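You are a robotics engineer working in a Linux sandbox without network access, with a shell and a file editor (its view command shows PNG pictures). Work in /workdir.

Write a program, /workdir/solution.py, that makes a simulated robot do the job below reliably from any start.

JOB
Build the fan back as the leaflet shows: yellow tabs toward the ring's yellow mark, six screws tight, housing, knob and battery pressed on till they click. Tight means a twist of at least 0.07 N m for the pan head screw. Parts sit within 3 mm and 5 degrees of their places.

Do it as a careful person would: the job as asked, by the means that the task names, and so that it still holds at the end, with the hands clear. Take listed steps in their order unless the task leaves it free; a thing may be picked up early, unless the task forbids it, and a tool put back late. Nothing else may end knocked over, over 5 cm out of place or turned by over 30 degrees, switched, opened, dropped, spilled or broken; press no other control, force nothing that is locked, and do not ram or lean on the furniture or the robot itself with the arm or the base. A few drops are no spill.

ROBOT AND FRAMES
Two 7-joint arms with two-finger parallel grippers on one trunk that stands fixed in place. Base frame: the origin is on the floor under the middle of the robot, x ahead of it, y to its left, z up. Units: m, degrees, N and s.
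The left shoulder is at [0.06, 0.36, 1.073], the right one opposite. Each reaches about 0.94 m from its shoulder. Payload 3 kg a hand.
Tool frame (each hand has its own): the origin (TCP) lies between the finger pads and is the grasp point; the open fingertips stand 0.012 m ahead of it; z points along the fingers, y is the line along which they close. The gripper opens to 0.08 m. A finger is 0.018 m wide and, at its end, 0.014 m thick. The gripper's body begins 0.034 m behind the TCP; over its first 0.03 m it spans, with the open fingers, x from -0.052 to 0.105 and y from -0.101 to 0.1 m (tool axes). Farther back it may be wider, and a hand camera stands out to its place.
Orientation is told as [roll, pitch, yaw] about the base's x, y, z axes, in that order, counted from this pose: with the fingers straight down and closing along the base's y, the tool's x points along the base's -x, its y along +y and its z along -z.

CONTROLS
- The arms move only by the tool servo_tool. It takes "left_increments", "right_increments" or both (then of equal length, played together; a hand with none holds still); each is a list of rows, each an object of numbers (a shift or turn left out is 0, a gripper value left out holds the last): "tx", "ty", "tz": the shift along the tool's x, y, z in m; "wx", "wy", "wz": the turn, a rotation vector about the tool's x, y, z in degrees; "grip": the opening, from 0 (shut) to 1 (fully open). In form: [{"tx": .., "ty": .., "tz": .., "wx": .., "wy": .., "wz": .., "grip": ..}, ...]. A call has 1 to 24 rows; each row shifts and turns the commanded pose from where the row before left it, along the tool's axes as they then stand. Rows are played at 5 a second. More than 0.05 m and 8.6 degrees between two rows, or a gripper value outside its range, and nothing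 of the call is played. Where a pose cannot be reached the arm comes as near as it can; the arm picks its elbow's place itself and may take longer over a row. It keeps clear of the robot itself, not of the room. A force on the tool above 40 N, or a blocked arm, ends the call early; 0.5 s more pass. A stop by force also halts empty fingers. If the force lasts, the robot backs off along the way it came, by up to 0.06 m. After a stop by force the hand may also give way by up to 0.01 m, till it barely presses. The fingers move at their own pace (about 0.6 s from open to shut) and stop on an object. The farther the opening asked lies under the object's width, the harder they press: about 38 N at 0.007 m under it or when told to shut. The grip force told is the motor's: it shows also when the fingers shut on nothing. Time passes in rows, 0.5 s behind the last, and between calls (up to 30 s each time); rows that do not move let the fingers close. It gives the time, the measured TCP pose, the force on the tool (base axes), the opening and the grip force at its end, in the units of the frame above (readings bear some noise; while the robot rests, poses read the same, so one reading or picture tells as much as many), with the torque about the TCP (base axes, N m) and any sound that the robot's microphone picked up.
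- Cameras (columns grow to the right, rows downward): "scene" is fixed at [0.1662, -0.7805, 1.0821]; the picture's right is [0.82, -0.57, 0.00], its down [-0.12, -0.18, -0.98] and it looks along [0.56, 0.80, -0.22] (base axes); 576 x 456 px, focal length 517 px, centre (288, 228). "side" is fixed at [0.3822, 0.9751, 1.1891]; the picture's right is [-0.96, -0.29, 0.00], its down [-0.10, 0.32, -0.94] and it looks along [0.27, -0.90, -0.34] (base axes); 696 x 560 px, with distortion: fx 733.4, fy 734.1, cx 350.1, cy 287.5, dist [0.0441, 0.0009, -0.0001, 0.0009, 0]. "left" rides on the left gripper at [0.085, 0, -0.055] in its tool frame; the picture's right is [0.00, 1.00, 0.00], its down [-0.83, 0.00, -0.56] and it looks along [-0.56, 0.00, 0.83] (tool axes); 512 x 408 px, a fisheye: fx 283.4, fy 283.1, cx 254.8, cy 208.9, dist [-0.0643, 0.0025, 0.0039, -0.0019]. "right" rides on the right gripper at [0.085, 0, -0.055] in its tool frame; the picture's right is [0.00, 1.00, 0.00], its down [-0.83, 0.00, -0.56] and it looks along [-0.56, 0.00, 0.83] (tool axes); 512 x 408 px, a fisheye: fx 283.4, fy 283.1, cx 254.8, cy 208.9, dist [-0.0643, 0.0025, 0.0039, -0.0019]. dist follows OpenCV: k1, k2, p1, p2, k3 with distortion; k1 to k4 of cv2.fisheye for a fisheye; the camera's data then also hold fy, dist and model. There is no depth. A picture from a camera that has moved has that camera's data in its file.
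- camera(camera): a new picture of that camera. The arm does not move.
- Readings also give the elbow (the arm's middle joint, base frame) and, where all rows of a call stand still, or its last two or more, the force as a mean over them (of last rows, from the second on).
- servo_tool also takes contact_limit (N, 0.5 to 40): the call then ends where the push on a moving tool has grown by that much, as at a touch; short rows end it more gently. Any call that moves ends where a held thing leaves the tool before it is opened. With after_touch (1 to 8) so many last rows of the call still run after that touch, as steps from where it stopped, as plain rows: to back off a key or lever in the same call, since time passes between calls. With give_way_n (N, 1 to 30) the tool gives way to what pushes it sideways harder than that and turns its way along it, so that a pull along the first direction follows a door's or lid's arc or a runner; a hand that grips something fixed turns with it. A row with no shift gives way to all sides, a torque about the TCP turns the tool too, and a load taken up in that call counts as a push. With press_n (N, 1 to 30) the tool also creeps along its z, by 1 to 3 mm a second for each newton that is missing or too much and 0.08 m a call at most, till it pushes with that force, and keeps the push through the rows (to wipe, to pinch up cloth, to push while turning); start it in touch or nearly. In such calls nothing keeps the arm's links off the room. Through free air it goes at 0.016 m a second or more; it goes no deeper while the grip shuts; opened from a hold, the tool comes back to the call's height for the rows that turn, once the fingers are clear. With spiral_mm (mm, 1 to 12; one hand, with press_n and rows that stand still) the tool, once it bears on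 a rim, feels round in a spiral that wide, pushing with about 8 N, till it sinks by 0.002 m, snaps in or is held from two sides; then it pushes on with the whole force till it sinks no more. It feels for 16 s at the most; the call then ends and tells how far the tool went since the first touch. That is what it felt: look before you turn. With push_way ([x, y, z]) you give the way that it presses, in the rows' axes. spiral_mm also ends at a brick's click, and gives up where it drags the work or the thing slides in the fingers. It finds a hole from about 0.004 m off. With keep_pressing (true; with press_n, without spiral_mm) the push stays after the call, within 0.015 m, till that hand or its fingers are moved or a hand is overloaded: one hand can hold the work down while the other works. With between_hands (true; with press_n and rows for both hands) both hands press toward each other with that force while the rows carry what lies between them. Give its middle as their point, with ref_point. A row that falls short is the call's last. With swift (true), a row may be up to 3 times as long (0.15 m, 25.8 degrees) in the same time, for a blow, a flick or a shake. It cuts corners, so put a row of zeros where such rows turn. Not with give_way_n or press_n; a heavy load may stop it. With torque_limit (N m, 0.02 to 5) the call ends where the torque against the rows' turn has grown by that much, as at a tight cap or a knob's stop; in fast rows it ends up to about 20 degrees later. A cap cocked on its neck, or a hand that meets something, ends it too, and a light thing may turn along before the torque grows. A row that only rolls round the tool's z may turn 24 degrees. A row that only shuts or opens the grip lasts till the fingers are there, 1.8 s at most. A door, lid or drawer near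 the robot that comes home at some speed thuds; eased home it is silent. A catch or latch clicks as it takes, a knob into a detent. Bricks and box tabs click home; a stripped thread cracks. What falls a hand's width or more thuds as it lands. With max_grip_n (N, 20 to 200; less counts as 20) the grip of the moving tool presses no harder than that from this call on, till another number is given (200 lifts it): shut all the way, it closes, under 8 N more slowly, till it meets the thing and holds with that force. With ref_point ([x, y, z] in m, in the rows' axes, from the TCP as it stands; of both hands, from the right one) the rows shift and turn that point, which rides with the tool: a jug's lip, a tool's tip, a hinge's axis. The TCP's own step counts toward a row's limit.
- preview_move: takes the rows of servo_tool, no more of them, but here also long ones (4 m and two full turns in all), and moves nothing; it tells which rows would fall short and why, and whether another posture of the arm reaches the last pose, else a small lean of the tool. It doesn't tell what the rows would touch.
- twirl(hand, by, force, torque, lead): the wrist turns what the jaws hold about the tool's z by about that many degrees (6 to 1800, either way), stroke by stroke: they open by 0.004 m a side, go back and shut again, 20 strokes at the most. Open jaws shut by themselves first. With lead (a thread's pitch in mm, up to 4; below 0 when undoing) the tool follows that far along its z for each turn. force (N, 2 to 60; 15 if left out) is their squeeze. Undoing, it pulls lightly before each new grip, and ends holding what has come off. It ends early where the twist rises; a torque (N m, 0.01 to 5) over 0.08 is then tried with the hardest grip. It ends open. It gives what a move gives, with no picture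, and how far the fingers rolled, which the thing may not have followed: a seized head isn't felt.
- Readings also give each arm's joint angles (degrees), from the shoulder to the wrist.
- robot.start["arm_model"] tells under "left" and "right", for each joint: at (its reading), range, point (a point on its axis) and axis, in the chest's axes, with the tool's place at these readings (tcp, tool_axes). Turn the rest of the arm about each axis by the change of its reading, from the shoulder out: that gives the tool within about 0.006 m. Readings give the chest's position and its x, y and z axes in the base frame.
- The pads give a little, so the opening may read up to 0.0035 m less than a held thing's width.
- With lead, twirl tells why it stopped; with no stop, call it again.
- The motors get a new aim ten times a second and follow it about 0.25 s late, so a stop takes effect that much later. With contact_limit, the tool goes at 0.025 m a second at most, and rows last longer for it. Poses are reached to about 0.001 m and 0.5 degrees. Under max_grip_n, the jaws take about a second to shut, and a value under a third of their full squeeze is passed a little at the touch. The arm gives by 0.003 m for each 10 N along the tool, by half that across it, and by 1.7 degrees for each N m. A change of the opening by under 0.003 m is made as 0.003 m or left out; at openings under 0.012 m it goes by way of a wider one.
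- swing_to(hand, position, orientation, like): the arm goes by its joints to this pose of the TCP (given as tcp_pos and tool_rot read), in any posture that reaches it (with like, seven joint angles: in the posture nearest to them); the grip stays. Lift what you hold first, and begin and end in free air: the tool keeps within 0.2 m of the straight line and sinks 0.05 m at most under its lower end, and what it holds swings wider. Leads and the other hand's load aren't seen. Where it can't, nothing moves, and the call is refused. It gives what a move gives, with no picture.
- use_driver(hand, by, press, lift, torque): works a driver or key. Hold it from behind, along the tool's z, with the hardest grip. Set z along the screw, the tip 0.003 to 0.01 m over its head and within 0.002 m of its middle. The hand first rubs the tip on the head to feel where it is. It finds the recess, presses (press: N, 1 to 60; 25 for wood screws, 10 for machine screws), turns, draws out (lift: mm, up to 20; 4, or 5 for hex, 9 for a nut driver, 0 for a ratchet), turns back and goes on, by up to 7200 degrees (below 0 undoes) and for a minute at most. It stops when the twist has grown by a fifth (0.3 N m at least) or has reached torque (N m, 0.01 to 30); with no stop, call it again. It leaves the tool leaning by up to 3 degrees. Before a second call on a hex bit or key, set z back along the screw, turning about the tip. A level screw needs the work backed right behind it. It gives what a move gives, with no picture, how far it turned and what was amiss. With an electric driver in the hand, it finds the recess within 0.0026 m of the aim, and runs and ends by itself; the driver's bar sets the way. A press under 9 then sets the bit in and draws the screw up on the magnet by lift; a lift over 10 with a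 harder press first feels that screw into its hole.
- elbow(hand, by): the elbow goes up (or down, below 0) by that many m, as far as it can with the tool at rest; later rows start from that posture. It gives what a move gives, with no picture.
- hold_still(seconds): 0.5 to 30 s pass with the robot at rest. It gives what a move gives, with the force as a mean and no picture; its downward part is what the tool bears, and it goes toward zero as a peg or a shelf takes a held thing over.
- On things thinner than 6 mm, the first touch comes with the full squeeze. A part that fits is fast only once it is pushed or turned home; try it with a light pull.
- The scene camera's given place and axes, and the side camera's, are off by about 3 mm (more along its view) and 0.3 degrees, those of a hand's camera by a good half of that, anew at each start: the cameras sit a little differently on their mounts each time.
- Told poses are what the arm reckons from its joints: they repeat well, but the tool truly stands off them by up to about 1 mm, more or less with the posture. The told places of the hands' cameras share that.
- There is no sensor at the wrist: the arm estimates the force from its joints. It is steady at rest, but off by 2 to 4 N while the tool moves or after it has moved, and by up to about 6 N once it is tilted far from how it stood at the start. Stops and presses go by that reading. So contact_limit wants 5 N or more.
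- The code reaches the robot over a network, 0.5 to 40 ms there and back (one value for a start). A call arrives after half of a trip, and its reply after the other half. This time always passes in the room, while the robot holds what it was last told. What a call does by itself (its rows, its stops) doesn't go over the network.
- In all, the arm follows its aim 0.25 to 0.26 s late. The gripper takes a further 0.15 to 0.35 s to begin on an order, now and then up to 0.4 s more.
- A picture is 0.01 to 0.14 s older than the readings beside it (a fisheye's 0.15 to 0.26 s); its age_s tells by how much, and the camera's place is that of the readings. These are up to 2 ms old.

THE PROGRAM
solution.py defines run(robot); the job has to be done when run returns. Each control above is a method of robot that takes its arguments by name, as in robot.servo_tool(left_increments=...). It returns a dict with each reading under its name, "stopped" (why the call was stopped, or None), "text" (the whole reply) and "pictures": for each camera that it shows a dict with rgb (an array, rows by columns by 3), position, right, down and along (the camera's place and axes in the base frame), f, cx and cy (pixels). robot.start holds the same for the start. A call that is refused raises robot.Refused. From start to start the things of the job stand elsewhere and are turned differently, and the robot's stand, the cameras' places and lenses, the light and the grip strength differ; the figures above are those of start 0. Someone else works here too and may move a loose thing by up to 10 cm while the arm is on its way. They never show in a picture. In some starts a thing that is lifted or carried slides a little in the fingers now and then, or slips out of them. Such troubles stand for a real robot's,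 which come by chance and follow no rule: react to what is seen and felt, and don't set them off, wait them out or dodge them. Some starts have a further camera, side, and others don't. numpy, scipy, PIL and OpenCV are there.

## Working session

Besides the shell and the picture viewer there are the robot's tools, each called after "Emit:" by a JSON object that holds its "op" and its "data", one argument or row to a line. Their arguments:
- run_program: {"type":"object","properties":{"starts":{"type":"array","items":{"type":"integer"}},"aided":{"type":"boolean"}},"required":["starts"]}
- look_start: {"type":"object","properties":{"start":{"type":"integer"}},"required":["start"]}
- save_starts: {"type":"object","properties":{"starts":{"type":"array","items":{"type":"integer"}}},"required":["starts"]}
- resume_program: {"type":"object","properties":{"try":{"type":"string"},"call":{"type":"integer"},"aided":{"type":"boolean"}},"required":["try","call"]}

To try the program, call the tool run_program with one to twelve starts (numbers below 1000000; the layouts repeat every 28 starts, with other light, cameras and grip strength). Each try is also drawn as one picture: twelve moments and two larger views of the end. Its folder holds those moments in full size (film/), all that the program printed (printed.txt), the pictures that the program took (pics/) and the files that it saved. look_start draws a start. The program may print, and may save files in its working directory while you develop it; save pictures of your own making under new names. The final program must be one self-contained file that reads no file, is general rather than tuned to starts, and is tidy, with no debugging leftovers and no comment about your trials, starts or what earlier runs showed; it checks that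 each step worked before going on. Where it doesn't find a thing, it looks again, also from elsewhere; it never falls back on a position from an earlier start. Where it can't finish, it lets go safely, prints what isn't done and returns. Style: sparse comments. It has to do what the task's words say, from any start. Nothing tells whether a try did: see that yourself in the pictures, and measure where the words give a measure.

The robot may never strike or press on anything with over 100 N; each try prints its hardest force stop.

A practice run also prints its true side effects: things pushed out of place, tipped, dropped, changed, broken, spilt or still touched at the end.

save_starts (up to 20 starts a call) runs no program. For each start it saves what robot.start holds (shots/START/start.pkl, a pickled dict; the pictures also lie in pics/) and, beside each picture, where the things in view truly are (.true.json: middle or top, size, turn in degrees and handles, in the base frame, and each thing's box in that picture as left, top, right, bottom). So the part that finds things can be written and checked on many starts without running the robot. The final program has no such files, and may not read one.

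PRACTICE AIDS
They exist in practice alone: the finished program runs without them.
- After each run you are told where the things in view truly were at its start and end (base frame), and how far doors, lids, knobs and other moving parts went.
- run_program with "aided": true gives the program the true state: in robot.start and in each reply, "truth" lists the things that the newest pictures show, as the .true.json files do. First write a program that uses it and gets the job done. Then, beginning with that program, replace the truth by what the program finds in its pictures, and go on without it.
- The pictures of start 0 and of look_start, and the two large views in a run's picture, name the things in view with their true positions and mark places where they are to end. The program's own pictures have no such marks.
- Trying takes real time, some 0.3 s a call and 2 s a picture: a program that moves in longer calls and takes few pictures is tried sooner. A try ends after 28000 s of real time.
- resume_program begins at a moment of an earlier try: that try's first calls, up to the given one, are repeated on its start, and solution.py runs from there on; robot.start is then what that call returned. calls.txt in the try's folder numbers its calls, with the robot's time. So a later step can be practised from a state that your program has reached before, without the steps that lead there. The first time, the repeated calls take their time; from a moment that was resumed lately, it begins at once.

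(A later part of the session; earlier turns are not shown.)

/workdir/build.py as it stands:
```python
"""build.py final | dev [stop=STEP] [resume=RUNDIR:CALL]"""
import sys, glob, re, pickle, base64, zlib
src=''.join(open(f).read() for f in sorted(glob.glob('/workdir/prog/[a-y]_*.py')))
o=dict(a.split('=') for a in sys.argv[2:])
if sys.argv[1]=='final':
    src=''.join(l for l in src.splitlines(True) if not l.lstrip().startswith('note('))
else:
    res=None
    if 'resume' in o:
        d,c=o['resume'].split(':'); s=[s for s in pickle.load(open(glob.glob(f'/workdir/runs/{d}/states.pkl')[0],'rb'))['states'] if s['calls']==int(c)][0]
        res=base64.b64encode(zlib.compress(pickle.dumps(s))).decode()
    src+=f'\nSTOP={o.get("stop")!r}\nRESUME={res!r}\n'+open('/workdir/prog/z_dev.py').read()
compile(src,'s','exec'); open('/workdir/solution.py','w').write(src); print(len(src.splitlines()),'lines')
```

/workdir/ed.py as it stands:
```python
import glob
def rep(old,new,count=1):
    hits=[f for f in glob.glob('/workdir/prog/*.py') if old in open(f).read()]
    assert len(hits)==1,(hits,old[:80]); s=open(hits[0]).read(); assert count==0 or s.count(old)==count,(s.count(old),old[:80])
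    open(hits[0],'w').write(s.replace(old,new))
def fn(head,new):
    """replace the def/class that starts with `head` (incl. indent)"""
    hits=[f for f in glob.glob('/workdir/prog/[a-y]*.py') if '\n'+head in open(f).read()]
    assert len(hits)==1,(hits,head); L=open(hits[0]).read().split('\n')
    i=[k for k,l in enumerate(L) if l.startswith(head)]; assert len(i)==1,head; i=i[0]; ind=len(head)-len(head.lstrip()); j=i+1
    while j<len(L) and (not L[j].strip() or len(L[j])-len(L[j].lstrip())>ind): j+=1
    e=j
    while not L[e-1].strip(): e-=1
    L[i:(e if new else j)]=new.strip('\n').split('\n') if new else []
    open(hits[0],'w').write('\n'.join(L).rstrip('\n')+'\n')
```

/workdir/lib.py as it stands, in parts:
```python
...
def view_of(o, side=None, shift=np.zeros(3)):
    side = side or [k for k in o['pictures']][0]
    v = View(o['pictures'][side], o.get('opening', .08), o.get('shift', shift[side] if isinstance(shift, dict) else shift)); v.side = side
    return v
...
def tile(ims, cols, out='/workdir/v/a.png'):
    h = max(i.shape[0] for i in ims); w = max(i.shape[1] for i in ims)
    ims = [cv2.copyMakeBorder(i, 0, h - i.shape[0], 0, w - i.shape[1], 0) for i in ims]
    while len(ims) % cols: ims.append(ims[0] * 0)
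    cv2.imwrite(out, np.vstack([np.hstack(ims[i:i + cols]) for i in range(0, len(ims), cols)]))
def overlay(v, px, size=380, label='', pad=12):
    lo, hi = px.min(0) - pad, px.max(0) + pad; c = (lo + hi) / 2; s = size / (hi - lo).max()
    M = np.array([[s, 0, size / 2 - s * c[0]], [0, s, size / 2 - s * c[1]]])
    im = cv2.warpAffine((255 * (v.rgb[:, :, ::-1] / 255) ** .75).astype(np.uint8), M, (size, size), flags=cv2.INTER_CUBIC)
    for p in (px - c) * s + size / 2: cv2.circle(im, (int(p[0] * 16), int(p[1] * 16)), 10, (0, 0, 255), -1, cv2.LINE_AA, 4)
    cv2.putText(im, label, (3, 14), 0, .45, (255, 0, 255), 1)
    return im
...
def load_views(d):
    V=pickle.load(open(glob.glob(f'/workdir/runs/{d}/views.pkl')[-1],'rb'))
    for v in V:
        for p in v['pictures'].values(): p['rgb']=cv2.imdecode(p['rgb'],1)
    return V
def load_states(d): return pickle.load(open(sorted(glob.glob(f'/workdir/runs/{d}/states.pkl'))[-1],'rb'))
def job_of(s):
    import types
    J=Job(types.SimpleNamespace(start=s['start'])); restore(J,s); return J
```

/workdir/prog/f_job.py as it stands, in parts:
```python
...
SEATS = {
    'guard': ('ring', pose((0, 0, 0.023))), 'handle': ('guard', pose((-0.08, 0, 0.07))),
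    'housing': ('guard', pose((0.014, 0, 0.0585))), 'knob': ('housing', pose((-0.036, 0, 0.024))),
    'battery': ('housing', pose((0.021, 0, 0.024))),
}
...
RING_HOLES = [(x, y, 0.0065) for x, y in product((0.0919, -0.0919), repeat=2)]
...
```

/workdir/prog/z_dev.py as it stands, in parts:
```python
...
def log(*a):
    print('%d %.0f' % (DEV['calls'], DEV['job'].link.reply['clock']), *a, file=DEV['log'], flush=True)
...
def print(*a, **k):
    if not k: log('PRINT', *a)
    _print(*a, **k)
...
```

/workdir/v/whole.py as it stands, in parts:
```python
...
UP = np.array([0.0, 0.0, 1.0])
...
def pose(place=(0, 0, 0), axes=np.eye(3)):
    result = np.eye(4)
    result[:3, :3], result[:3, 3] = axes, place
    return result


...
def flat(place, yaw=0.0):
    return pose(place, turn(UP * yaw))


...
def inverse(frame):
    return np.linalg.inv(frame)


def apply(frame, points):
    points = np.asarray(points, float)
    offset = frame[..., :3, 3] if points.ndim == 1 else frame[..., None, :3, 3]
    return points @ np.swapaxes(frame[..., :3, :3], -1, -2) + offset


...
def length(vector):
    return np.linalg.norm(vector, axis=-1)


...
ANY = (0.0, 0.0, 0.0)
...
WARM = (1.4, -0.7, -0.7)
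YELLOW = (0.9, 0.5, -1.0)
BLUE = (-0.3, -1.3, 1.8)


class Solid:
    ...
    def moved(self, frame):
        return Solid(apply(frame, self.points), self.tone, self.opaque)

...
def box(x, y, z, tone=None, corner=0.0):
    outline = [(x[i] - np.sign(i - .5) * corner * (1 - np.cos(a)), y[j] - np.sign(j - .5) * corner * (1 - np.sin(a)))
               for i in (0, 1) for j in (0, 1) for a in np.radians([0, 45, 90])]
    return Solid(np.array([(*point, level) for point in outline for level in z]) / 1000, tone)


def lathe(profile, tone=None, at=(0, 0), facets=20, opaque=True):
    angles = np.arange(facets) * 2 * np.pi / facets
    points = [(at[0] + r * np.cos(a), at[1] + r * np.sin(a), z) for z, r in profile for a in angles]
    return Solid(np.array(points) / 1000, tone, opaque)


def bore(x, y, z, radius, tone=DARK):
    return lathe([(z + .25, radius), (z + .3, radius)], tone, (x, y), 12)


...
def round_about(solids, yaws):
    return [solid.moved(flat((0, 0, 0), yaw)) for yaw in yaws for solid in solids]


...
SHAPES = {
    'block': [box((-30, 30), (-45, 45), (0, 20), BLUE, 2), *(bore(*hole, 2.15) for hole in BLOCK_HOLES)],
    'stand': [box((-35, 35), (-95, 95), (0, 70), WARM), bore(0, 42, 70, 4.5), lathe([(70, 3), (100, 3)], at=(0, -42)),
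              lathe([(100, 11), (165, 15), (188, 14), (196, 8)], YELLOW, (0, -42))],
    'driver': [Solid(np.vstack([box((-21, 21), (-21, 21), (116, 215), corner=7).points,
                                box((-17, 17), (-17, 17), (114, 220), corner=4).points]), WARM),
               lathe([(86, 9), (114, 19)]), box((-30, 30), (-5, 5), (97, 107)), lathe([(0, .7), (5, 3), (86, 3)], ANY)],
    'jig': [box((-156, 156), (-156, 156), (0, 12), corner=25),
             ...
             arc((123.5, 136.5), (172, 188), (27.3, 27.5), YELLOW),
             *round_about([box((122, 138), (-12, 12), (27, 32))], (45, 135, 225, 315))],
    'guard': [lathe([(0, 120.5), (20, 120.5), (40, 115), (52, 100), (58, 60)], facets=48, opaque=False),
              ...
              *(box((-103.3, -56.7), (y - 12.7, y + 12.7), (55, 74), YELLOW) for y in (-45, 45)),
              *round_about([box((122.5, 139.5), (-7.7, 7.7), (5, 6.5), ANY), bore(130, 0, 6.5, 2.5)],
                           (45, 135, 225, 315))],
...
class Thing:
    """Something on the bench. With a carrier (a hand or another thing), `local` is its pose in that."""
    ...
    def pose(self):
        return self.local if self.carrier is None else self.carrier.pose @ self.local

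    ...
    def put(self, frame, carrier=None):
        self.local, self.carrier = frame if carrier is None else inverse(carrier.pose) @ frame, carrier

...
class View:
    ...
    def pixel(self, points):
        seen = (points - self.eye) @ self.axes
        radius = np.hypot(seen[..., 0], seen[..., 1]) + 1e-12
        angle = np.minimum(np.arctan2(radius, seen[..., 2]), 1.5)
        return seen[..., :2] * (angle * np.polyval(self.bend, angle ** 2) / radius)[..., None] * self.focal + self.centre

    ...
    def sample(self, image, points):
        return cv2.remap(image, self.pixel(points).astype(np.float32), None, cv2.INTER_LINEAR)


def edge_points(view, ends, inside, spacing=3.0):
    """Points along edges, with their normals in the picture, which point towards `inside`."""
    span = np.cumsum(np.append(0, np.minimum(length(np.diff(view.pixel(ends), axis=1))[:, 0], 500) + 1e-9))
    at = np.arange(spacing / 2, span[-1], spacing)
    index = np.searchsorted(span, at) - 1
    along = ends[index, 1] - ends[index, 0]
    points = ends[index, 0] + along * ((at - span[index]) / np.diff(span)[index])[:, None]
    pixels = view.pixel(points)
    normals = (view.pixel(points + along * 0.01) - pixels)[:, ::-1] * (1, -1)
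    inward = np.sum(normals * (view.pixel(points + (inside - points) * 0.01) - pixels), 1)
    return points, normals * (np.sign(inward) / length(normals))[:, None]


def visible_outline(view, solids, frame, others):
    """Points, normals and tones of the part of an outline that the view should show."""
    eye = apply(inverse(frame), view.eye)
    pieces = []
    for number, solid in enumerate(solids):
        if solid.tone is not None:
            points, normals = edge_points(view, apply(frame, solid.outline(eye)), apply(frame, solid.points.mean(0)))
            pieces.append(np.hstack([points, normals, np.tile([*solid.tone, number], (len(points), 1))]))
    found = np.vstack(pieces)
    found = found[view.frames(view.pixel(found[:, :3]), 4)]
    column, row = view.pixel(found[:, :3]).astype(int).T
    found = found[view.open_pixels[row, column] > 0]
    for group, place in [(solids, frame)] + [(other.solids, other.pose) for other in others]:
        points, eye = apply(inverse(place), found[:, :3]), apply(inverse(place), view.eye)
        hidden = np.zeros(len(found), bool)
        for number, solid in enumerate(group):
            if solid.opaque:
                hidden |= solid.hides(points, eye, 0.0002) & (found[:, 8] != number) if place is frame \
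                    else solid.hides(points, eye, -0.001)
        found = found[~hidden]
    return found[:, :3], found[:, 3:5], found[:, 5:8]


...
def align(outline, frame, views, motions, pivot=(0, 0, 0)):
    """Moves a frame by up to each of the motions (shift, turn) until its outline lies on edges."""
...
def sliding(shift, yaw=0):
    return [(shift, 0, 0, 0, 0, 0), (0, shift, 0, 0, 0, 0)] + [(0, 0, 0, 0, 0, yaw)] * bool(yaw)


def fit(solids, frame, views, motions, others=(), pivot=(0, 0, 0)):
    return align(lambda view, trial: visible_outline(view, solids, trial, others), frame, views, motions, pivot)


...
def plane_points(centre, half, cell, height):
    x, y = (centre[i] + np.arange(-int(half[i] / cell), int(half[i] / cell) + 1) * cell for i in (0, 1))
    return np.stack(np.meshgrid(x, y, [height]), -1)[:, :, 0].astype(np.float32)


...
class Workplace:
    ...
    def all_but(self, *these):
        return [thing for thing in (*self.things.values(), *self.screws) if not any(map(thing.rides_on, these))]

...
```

View /workdir/runs/028_start2/film.png

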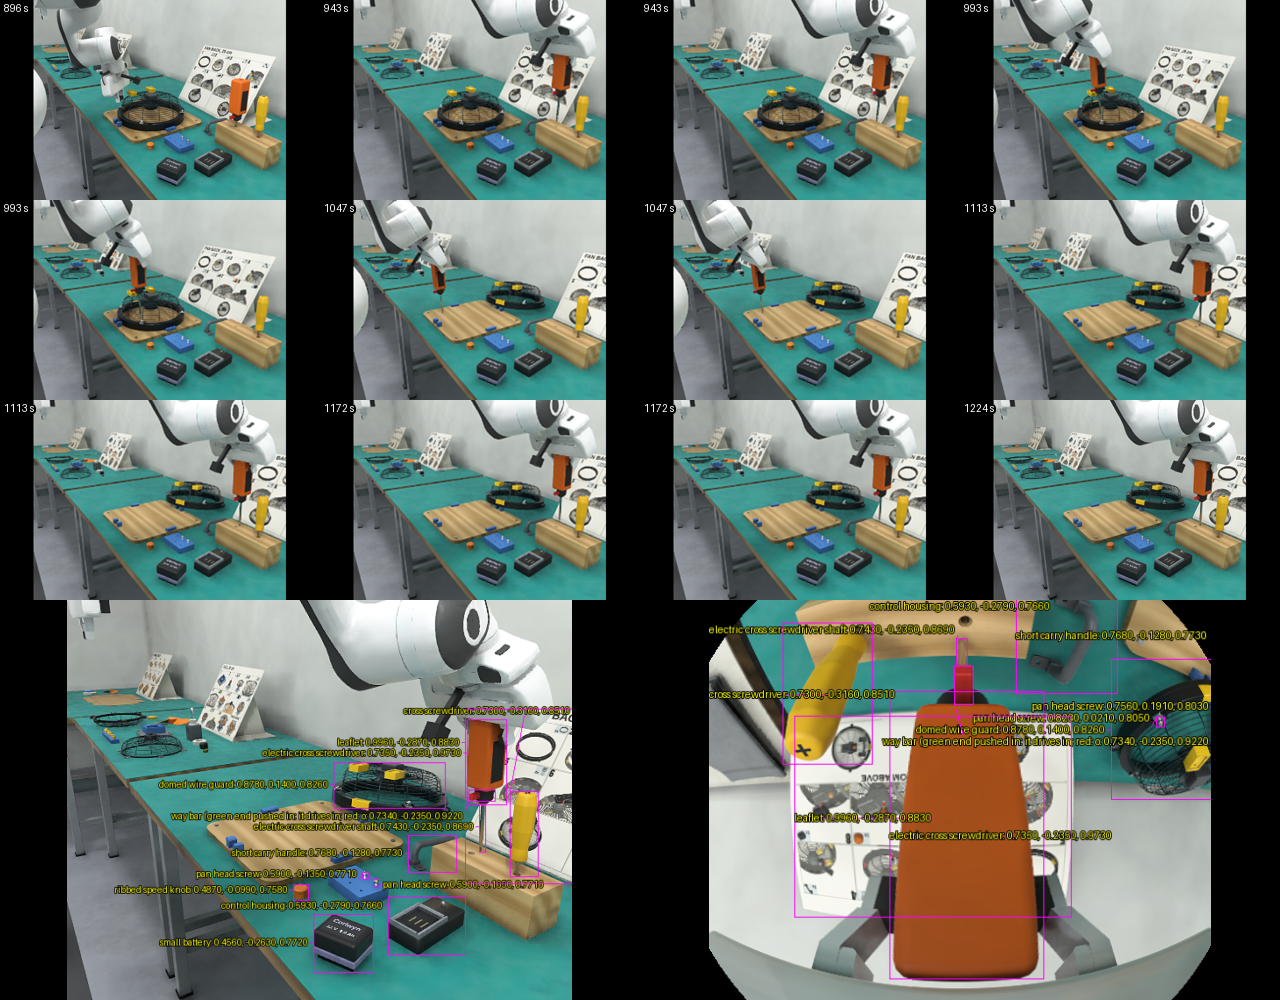

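```bash
cd /workdir && cat lib.py | head -60; cat ev.py; python - <<'E'
import re
s=open('build.py').read()
s=s.replace("compile(src","if 'exp' in o: src+=open('/workdir/exp/'+o['exp']+'.py').read()\ncompile(src")
open('build.py','w').write(s)
E
mkdir -p exp
```

```text
import glob, pickle, time, sys
_src = ''.join(open(f).read() for f in sorted(glob.glob('/workdir/prog/[a-y]_*.py')))
open('/workdir/v/whole.py', 'w').write(_src)
exec(compile(_src, '/workdir/v/whole.py', 'exec'))
def view_of(o, side=None, shift=np.zeros(3)):
    side = side or [k for k in o['pictures']][0]
    v = View(o['pictures'][side], o.get('opening', .08), o.get('shift', shift[side] if isinstance(shift, dict) else shift)); v.side = side
    return v
NAMES = {'control housing': 'housing', 'domed wire guard': 'guard', 'electric cross screwdriver': 'driver', 'pan head screw': 'screw', 'ribbed speed knob': 'knob', 'short carry handle': 'handle', 'small battery': 'battery', 'rim ring': 'ring'}
def truths(P):
    d = {}
    for o in P:
        for t in o['truth']:
            if t['name'] in NAMES: d[(t['name'], tuple(t['centre']))] = t
    out = {}
    for t in d.values(): out.setdefault(NAMES[t['name']], []).append(t)
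    return out
SURVEYS = sorted(glob.glob('/workdir/runs/0[12][09]_*/survey.pkl'))
def tile(ims, cols, out='/workdir/v/a.png'):
    h = max(i.shape[0] for i in ims); w = max(i.shape[1] for i in ims)
    ims = [cv2.copyMakeBorder(i, 0, h - i.shape[0], 0, w - i.shape[1], 0) for i in ims]
    while len(ims) % cols: ims.append(ims[0] * 0)
    cv2.imwrite(out, np.vstack([np.hstack(ims[i:i + cols]) for i in range(0, len(ims), cols)]))
def overlay(v, px, size=380, label='', pad=12):
    lo, hi = px.min(0) - pad, px.max(0) + pad; c = (lo + hi) / 2; s = size / (hi - lo).max()
    M = np.array([[s, 0, size / 2 - s * c[0]], [0, s, size / 2 - s * c[1]]])
    im = cv2.warpAffine((255 * (v.rgb[:, :, ::-1] / 255) ** .75).astype(np.uint8), M, (size, size), flags=cv2.INTER_CUBIC)
    for p in (px - c) * s + size / 2: cv2.circle(im, (int(p[0] * 16), int(p[1] * 16)), 10, (0, 0, 255), -1, cv2.LINE_AA, 4)
    cv2.putText(im, label, (3, 14), 0, .45, (255, 0, 255), 1)
    return im
NOTES = []
def note(*a): NOTES.append(a)

exec(''.join(open('/workdir/prog/z_dev.py').read().split('def restore')[1].split('def note')[0].join(['def restore',''])))
def load_views(d):
    V=pickle.load(open(glob.glob(f'/workdir/runs/{d}/views.pkl')[-1],'rb'))
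    for v in V:
        for p in v['pictures'].values(): p['rgb']=cv2.imdecode(p['rgb'],1)
    return V
def load_states(d): return pickle.load(open(sorted(glob.glob(f'/workdir/runs/{d}/states.pkl'))[-1],'rb'))
def job_of(s):
    import types
    J=Job(types.SimpleNamespace(start=s['start'])); restore(J,s); return J
"""ev.py RUN view... : crops of update events with overlay"""
from lib import *
def crop(d,nums,size=320,pad=40):
    V=load_views(d); S=load_states(d); ims=[]
    for e in S['events']:
        if e['view'] in nums and e['what']=='update':
            J=job_of(e); t=J.all_but()[e['index']]; v=view_of(V[e['view']]); f=e['frame'] if e['frame'] is not None else t.pose
            p=visible_outline(v,t.solids,f,[])[0]
            if not len(p): p=apply(f,t.solids[0].points)
            ims.append(overlay(v,v.pixel(p[::2]),size,'v%d %s %.2f'%(e['view'],v.side,e['score']),pad))
    return ims
if __name__=='__main__':
    ims=[]
    for a in sys.argv[1:]:
        d,n=a.split(':'); ims+=crop(d,[int(x) for x in n.split(',')])
    tile(ims,min(4,len(ims)))
```

```bash
cd /workdir && cat > t9.py <<'E'
from lib import *
ims=[]
for d in sys.argv[1:]:
    V=load_views(d); S=load_states(d)
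    for e in S['events']:
        if e['what']=='tip':
            J=job_of(e); v=view_of(V[e['view']]); T=V[e['view']]['truth']
            tip=J['driver'].place; P=[tip]
            P+=[np.array(t['pivot']) for t in T if t['name'].endswith('shaft')]
            P+=[np.array(t['centre'])+UP*.009 for t in T if t['name']=='pan head screw' and length(t['centre']-tip)<.05]
            px=v.pixel(np.array(P)); print(e['view'],px.round(1).tolist(),(v.eye-tip).round(3))
            ims.append(overlay(v,px,300,'v%d'%e['view'],32))
tile(ims,4)
E
python t9.py 026_start2 028_start2
```

```text
63 [[258.1, 27.3], [258.1, 25.2], [256.8, 28.3]] [-0.1   -0.003  0.202]
65 [[257.5, 27.1], [257.7, 26.2], [255.1, 26.3]] [-0.101 -0.003  0.202]
67 [[257.9, 27.2], [257.8, 25.8], [257.7, 26.3]] [-0.101 -0.002  0.202]
69 [[257.8, 27.1], [259.3, 27.1], [256.6, 27.1]] [-0.101 -0.002  0.202]
71 [[257.9, 27.0], [258.7, 24.6], [257.3, 27.7]] [-0.099 -0.002  0.203]
73 [[258.1, 26.9], [258.2, 26.4], [255.6, 27.5]] [-0.1   -0.002  0.203]
1 [[257.4, 27.1], [259.4, 27.0], [256.7, 29.5]] [-0.101 -0.001  0.202]
3 [[257.9, 26.9], [259.3, 26.8], [256.7, 28.9]] [-0.1   -0.002  0.202]
4 [[258.4, 27.2], [256.6, 27.4], [252.7, 29.4]] [-0.101 -0.002  0.202]
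5 [[258.0, 27.2], [257.1, 29.3], [258.4, 25.8]] [-0.101 -0.002  0.202]
6 [[257.5, 27.0], [258.7, 35.4]] [-0.1   -0.003  0.203]
```

View /workdir/v/a.png

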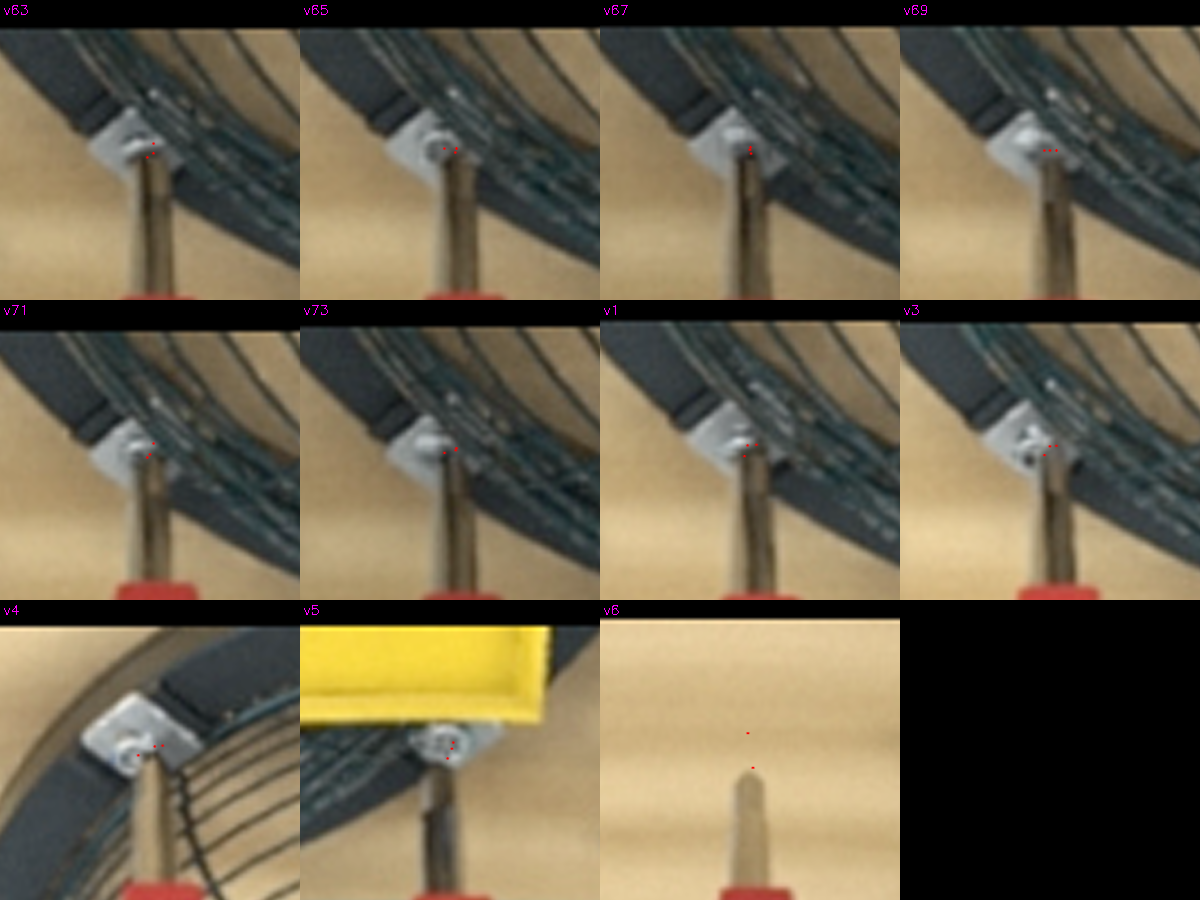

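```bash
cd /workdir && ./lg 026_start2 399 547 | grep "see guard\|see ring\|felt\|STEP"; cat > t10.py <<'E'
from lib import *
ims=[]
d=sys.argv[1]; V=load_views(d); S=load_states(d)
for e in S['events']:
    if e['what']=='update' and e['view'] in map(int,sys.argv[2:]):
        J=job_of(e); t=J.all_but()[e['index']]
        if t.kind!='guard': continue
        v=view_of(V[e['view']]); f=e['frame']
        H=apply(f,np.array(RING_HOLES)); h=H[length(H-v.tool[:3,3]).argmin()]
        so=SHAPES['guard']+[s.moved(inverse(SEATS['guard'][1])) for s in SHAPES['ring']]
        p=visible_outline(v,so,f,[])[0]; p=p[length(p-h)<.028]
        ims.append(overlay(v,v.pixel(p),420,'v%d'%e['view'],5))
tile(ims,3)
E

```

```text
399 STEP clear_jig ()
399 STEP mount ('guard',)
404 see ring v50 0.75 [-0.8 0.2 0] 1.5 err [0.2 0.6 0] yaw -1.7 tilt 0 
407 see guard v51 0.65 [0.2 -0.1 0] -0.3 err [0 0.8 0] yaw 0.2 tilt 0 
419 see ring v52 0.46 [0.5 0.1 0] -0.1 err [-0.4 0.5 0] yaw -1.6 tilt 0 
430 felt [2.1 -0.6 -0.7] F [1 0 -4] w 43.8 err [-0.6 0.1 0.7] yaw 0.2 tilt 0 
438 see guard v53 0.64 [0.6 -1.4 0] -2.1 err [0.1 0.9 0] yaw 0.5 tilt 0 
438 STEP seat_screw ((0.0919 0.0919 0.0065) None)
452 see guard v55 0.64 [-1 3.9 0] 0.1 err [1.1 -3 0] yaw 0.4 tilt 0 
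457 felt [1.9 -1.8 -1.2] F [0 -2 2] w 7.8 err [0 0.5 -0.3] tilt 0 
460 STEP seat_screw ((0.0919 -0.0919 0.0065) None)
478 see guard v57 0.66 [3.3 2.1 0] 0.9 err [-2.2 -3 0] yaw -0.5 tilt 0 
486 felt [-3.3 -2.7 -1.7] F [1 -2 3] w 7.5 err [0.3 -0.7 0.2] tilt 0 
489 STEP seat_screw ((-0.0919 0.0919 0.0065) None)
508 see guard v59 0.52 [0.7 -2.6 0] -0.1 err [-2.9 -0.4 0] yaw -0.4 tilt 0 
515 felt [-3 -1.9 -0.9] F [0 1 1] w 7.8 err [0.8 -0.1 -0.6] tilt 0 
518 STEP seat_screw ((-0.0919 -0.0919 0.0065) None)
537 see guard v61 0.51 [-5.2 0.9 0] -1.4 err [2.2 -1.3 0] yaw 1.0 tilt 0 
544 felt [0.8 -4 -2.3] F [-1 -2 0] w 7.5 err [-0.2 0.2 0.8] tilt 0 
547 STEP tighten ((0.0919 0.0919 0.0065),)
```

```bash
cd /workdir && python t10.py 026_start2 53 55 57 59 61
```

```text
(no output)
```

View /workdir/v/a.png

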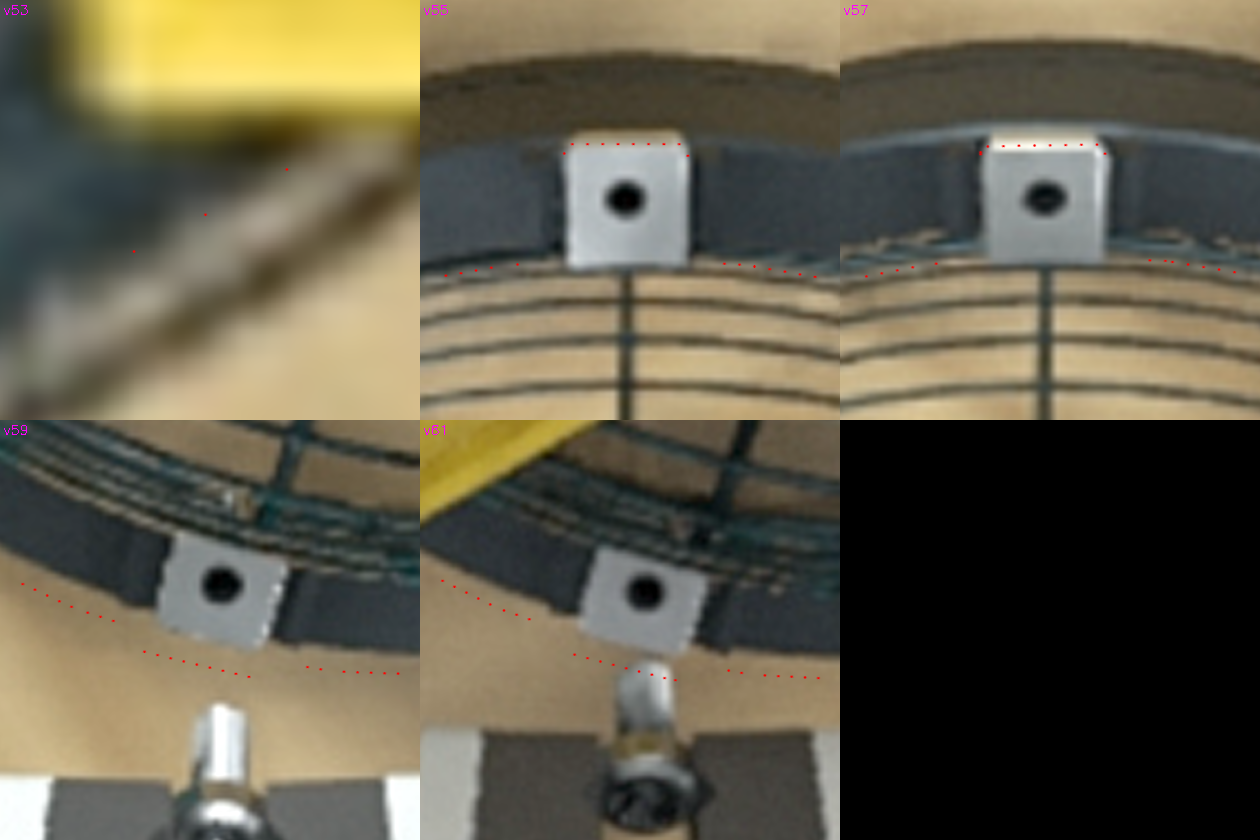

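```bash
cd /workdir && python - <<'E'
from ed import *
rep("*round_about([box((122, 138), (-12, 12), (27, 32))], (45, 135, 225, 315))],","*round_about([box((122, 138), y, (27, 31)) for y in ((-12, -9), (9, 12))], (45, 135, 225, 315))],")
rep("box((122.5, 139.5), (-7.7, 7.7), (5, 6.5), ANY)","box((122.5, 139.5), (-7.7, 7.7), (5, 6.5), STEEL)")
rep("BLUE = (-0.3, -1.3, 1.8)","BLUE = (-0.3, -1.3, 1.8)\nSTEEL = (-0.3, 0.0, 1.2)")
fn("def fit(","""
def fit(solids, frame, views, motions, others=(), pivot=(0, 0, 0), radius=np.inf):
    \"\"\"Aligns the part of a thing's outline that lies within the radius of its pivot.\"\"\"
    def outline(view, trial):
        found = visible_outline(view, solids, trial, others, 3.0 if np.isinf(radius) else 1.0)
        return [column[length(found[0] - apply(trial, pivot)) < radius] for column in found]
    return align(outline, frame, views, motions, pivot)
""")
rep("def visible_outline(view, solids, frame, others):","def visible_outline(view, solids, frame, others, spacing=3.0):")
rep("""edge_points(view, apply(frame, solid.outline(eye)), apply(frame, solid.points.mean(0)))""","""edge_points(view, apply(frame, solid.outline(eye)), apply(frame, solid.points.mean(0)), spacing)""")
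rep("def edge_points(view, ends, inside, spacing=3.0):","def edge_points(view, ends, inside, spacing):")
rep("box((-30, 30), (-5, 5), (97, 107))","box((-30, 30), (-5, 5), (97, 107), WARM)")
E
cat > t10.py <<'E'
from lib import *
ims=[]
for d in sys.argv[1:]:
  V=load_views(d); S=load_states(d)
  for e in S['events']:
    if e['what']=='tip' and e['view'] in (63,69,1,4,5,6):
        J=job_of(e); t=J['guard']; D=J['driver']
        v=view_of(V[e['view']]); T=V[e['view']]['truth']
        H=np.array(RING_HOLES); h=H[length(apply(t.pose,H)-D.place).argmin()]
        f,s=fit(t.solids,t.pose,[v],sliding(.006),[o for o in J.all_but() if o is not t],h,.03)
        sc=[np.array(x['centre']) for x in T if x['name']=='pan head screw' and length(x['centre']-D.place)<.05]
        tp=[np.array(x['pivot']) for x in T if x['name'].endswith('shaft')][0]
        y=D.pose[:3,1]
        g,s2=fit(D.solids,D.pose,[v],[(0,0,0,*y*4),(*y*.004,0,0,0)],[],(0,0,.181)) if 0 else align(lambda vv,tr:visible_outline(vv,D.solids[1:],tr,[Thing('x',tr,D.solids[:1])],1),D.pose,[v],[(0,0,0,*y*4),(*y*.004,0,0,0)],(0,0,.181))
        print(e['view'],'%.2f %.2f'%(s,s2),'hole err',sc and ((sc[0]-apply(f,h))[:2]*1000).round(1),'tip err',((tp-g[:3,3])*1000).round(1))
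        p=visible_outline(v,t.solids,f,[])[0]; p=p[length(p-apply(f,h))<.028]
        p=np.vstack([p,visible_outline(v,D.solids,g,[])[0]]); px=v.pixel(p); px=px[px[:,1]<150]
        ims.append(overlay(v,px,420,'v%d'%e['view'],5))
tile(ims,3)
E
python t10.py 026_start2 028_start2
```

```text
63 0.50 0.59 hole err [-0.7 -1.1] tip err [ 1.  -0.  -0.8]
69 0.53 0.60 hole err [-0.8 -1. ] tip err [ 1.   0.4 -0.1]
1 0.55 0.61 hole err [ 0.6 -1.8] tip err [-0.4  0.6  0.1]
4 0.58 0.54 hole err [1.1 2.5] tip err [ 3.   0.5 -0.3]
5 0.50 0.59 hole err [-0.6  2.5] tip err [3.6 1.1 0. ]
6 0.13 0.48 hole err [] tip err [ 2.3  0.3 -0.1]
```

View /workdir/v/a.png

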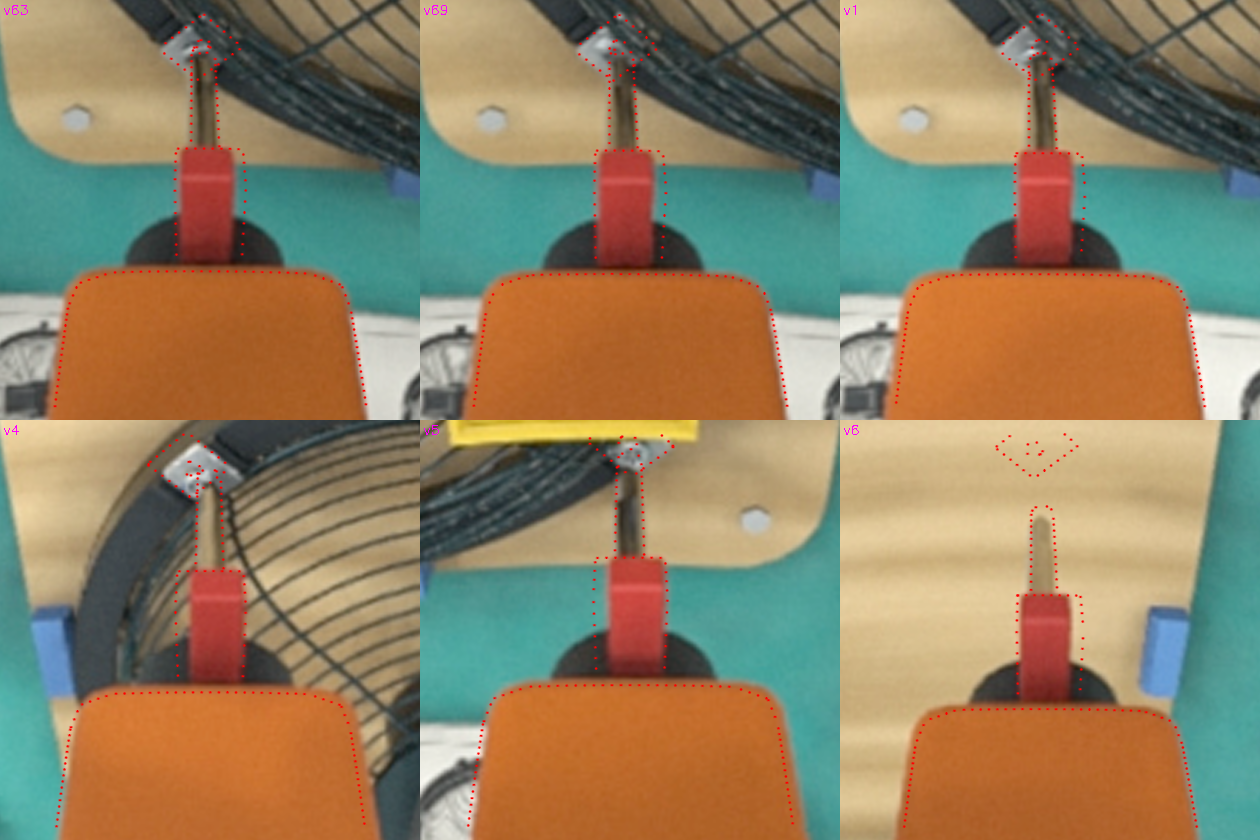

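```bash
cd /workdir && cat > t11.py <<'E'
from lib import *
d='026_start2'; V=load_views(d); S=load_states(d)
def edges(prof,x):
    g=np.gradient(ndimage.gaussian_filter1d(prof,2)); a=np.abs(g)
    return [(round(x[i]*1000,1),int(np.sign(g[i]))) for i in range(1,len(a)-1) if a[i]>=a[i-1] and a[i]>a[i+1] and a[i]>.25*a.max()]
for e in S['events']:
    if e['what']=='update' and e['view'] in (55,57,59,61):
        J=job_of(e); t=J.all_but()[e['index']]
        if t.kind!='guard': continue
        v=view_of(V[e['view']]); H=np.array(RING_HOLES); h=H[length(apply(t.pose,H)-v.tool[:3,3]).argmin()]
        f,s=fit([bore(*h*1000,2.5)],t.pose,[v],sliding(.007),[],h,.03)
        F=f@flat((0,0,0),np.degrees(np.arctan2(h[1],h[0]))); P=plane_points((.13,0),(.016,.016),.0001,.0065)
        im=v.sample(v.rgb,apply(F,P))[...,2]
        print(e['view'],'%.2f'%s,apply(inverse(F),v.eye).round(3),'x',edges(im[190:215].mean(0),P[0,:,0]),'y',edges(im[:,190:210].mean(1),P[:,0,1]),'bore',edges(im[155:165].mean(0),P[0,:,0])[1:3], (apply(f,h)*1000).round(1))
print([t['centre'] for t in V[63]['truth']+V[61]['truth']+V[59]['truth'] if t['name']=='pan head screw'])
d='028_start2'; V=load_views(d); S=load_states(d)
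for e in S['events']:
    if e['what']=='tip':
        v=view_of(V[e['view']]); T=V[e['view']]['truth']; sh=[x for x in T if x['name'].endswith('shaft')][0]
        c=int(round(v.pixel(np.array(sh['pivot']))[0]-1.2)); r=v.log[:140,c-1:c+2].mean(1); red=r[:,0]-r[:,1]
        print(e['view'],'tip px',v.pixel(np.array(sh['pivot'])).round(1),'bar',edges(ndimage.zoom(red,10),np.arange(1400)/1e4*139/139.9)[:3],sh['axis'])
print([t for t in T if 'way' in t['name']])
E
python t11.py | sed 's/np.float[0-9]*//g'
```

```text
55 0.92 [ 0.22  -0.002  0.166] x [((114.8), 1), ((117.9), -1), ((119.6), 1), ((137.6), -1), ((139.5), -1)] y [((-7.9), 1), ((7.5), -1)] bore [((127.2), -1), ((132.5), 1)] [697.9   7.7 791.5]
57 0.91 [ 0.228 -0.003  0.165] x [((114.5), 1), ((118.5), -1), ((119.6), 1), ((136.9), 1), ((138.4), -1), ((140.7), -1)] y [((-8.0), 1), ((-6.2), -1), ((8.0), -1)] bore [((126.9), -1), ((132.3), 1)] [515.    9.6 791.5]
59 0.91 [ 0.085 -0.01   0.166] x [((118.0), -1), ((121.8), 1), ((123.0), -1), ((124.5), 1), ((137.6), -1), ((145.7), 1)] y [((-7.6), 1), ((7.6), -1)] bore [((116.5), 1), ((120.7), -1)] [698.7 192.5 791.5]
61 0.92 [ 0.081 -0.016  0.167] x [((114.9), -1), ((122.9), 1), ((124.0), -1), ((125.5), 1), ((137.9), -1), ((139.5), 1), ((142.1), -1), ((143.7), -1), ((144.3), -1)] y [((-7.8), 1), ((7.8), -1)] bore [((122.8), 1), ((124.0), -1)] [514.5 194.4 791.5]
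[[0.697, 0.192, 0.792], [0.514, 0.008, 0.792], [0.59, -0.135, 0.771], [0.59, -0.165, 0.771], [0.514, 0.192, 0.792], [0.698, 0.008, 0.792], [0.698, 0.192, 0.792], [0.514, 0.009, 0.792], [0.59, -0.135, 0.771], [0.59, -0.165, 0.771], [0.52, 0.191, 0.852], [0.698, 0.009, 0.792], [0.699, 0.194, 0.851], [0.514, 0.008, 0.792], [0.59, -0.135, 0.771], [0.59, -0.165, 0.771], [0.59, -0.105, 0.771], [0.698, 0.008, 0.792]]
1 tip px [259.4  27. ] bar [((5.7), -1), ((59.7), 1), ((69.6), -1)] [-0.01, 0.0, 1.0]
3 tip px [259.3  26.8] bar [((7.0), -1), ((11.6), 1), ((57.2), 1)] [-0.02, 0.0, 1.0]
4 tip px [256.6  27.4] bar [((59.6), 1), ((70.5), 1), ((96.7), -1)] [-0.03, 0.0, 1.0]
5 tip px [257.1  29.3] bar [((21.6), -1), ((59.1), 1), ((68.9), -1)] [-0.04, 0.01, 1.0]
6 tip px [258.7  35.4] bar [((64.6), 1), ((72.7), -1), ((103.1), -1)] [-0.07, -0.01, 1.0]
[{'name': 'way bar (green end pushed in: it drives in; red: o', 'centre': [0.51, 0.196, 0.908], 'moves': 'slides', 'axis': [-1.0, -0.01, -0.07], 'now': 0.005, 'shut_open': [-0.005, 0.005]}]
```

```bash
cd /workdir && python - <<'E'
from ed import *
rep("box((122.5, 139.5), (-7.7, 7.7), (5, 6.5), STEEL), bore(130, 0, 6.5, 2.5)","box((119.7, 138), (-7.8, 7.8), (5, 6.5), STEEL), bore(130, 0, 6.5, 2.65)")
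rep("box((-30, 30), (-5, 5), (97, 107), WARM)","box((-30, 20), (-4, 4), (98, 106), WARM)")
rep("(116, 215), corner=7)","(116, 215), corner=5)")
rep("lathe([(0, .7), (5, 3), (86, 3)], ANY)","lathe([(0, .6), (5, 2.7), (86, 2.7)], ANY)")
E
cat > t10.py <<'E'
from lib import *
ims=[]
for d in sys.argv[1:]:
  V=load_views(d); S=load_states(d)
  for e in S['events']:
    if e['what']=='tip':
        J=job_of(e); t=J['guard']; D=J['driver']
        v=view_of(V[e['view']]); T=V[e['view']]['truth']
        H=np.array(RING_HOLES); h=H[length(apply(t.pose,H)-D.place).argmin()]
        sc=[np.array(x['centre']) for x in T if x['name']=='pan head screw' and length(x['centre']-D.place)<.05]
        sh=[x for x in T if x['name'].endswith('shaft')][0]; tp=np.array(sh['pivot'])
        x,y=D.pose[:3,0],D.pose[:3,1]; t0=time.time()
        g,s2=fit(D.solids,D.pose,[v],[(*x*.005,0,0,0),(*y*.003,0,0,0),(0,0,0,*y*4),(0,0,0,*x*1)],[],(0,0,.181))
        D.put(g)
        f,s=fit(t.solids,t.pose,[v],sliding(.006),[o for o in J.all_but() if o is not t],h,.03)
        print(e['view'],'%.2f %.2f'%(s,s2),'hole err',sc and ((sc[0]-apply(f,h))[:2]*1000).round(1),'tip err',((tp-g[:3,3])*1000).round(1),g[:2,2].round(3),sh['axis'],'%.1f'%(time.time()-t0))
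        p=visible_outline(v,t.solids,f,[])[0]; p=p[length(p-apply(f,h))<.028]
        p=np.vstack([p,visible_outline(v,D.solids,g,[])[0]]); px=v.pixel(p)
        if e['view'] in (63,69,1,3,4,5,6): ims.append(overlay(v,px[px[:,1]<80],300,'v%d'%e['view'],5))
        if e['view']==6: ims.append(overlay(v,px[::2],300,'',5))
tile(ims,4)
E
python t10.py 026_start2 028_start2
```

```text
63 0.55 0.80 hole err [-2.4  0.7] tip err [ 2.4  0.2 -0.8] [ 0.024 -0.002] [-0.01, 0.0, 1.0] 0.4
65 0.65 0.82 hole err [-2.6  0.6] tip err [ 1.4 -0.2 -0.7] [ 0.005 -0.007] [-0.02, -0.01, 1.0] 0.4
67 0.66 0.80 hole err [-2.4  0.7] tip err [1.5 0.3 0. ] [0.015 0.   ] [-0.01, 0.0, 1.0] 0.3
69 0.54 0.81 hole err [-2.8  0.8] tip err [-2.   0.3 -0.1] [-0.017 -0.006] [-0.02, 0.0, 1.0] 0.4
71 0.60 0.80 hole err [-2.7  0.5] tip err [ 0.4  0.8 -0.6] [0.003 0.004] [-0.02, 0.0, 1.0] 0.3
73 0.66 0.81 hole err [-3.   0.7] tip err [ 1.4  0.3 -0.1] [ 0.01  -0.004] [-0.02, 0.0, 1.0] 0.2
1 0.60 0.82 hole err [-1.1  0.1] tip err [0.3 0.6 0.1] [ 0.004 -0.002] [-0.01, 0.0, 1.0] 0.2
3 0.55 0.79 hole err [-1.6  0.8] tip err [ 2.   0.6 -0.2] [ 0.005 -0.004] [-0.02, 0.0, 1.0] 0.2
4 0.70 0.80 hole err [-0.8  0.4] tip err [-0.9  0.2 -0.3] [-0.018  0.004] [-0.03, 0.0, 1.0] 0.3
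5 0.59 0.84 hole err [-1.1  1.1] tip err [ 1.1  1.4 -0. ] [-0.017  0.013] [-0.04, 0.01, 1.0] 0.2
6 0.10 0.81 hole err [] tip err [-1.   0.6 -0.3] [-0.056 -0.007] [-0.07, -0.01, 1.0] 0.3
```

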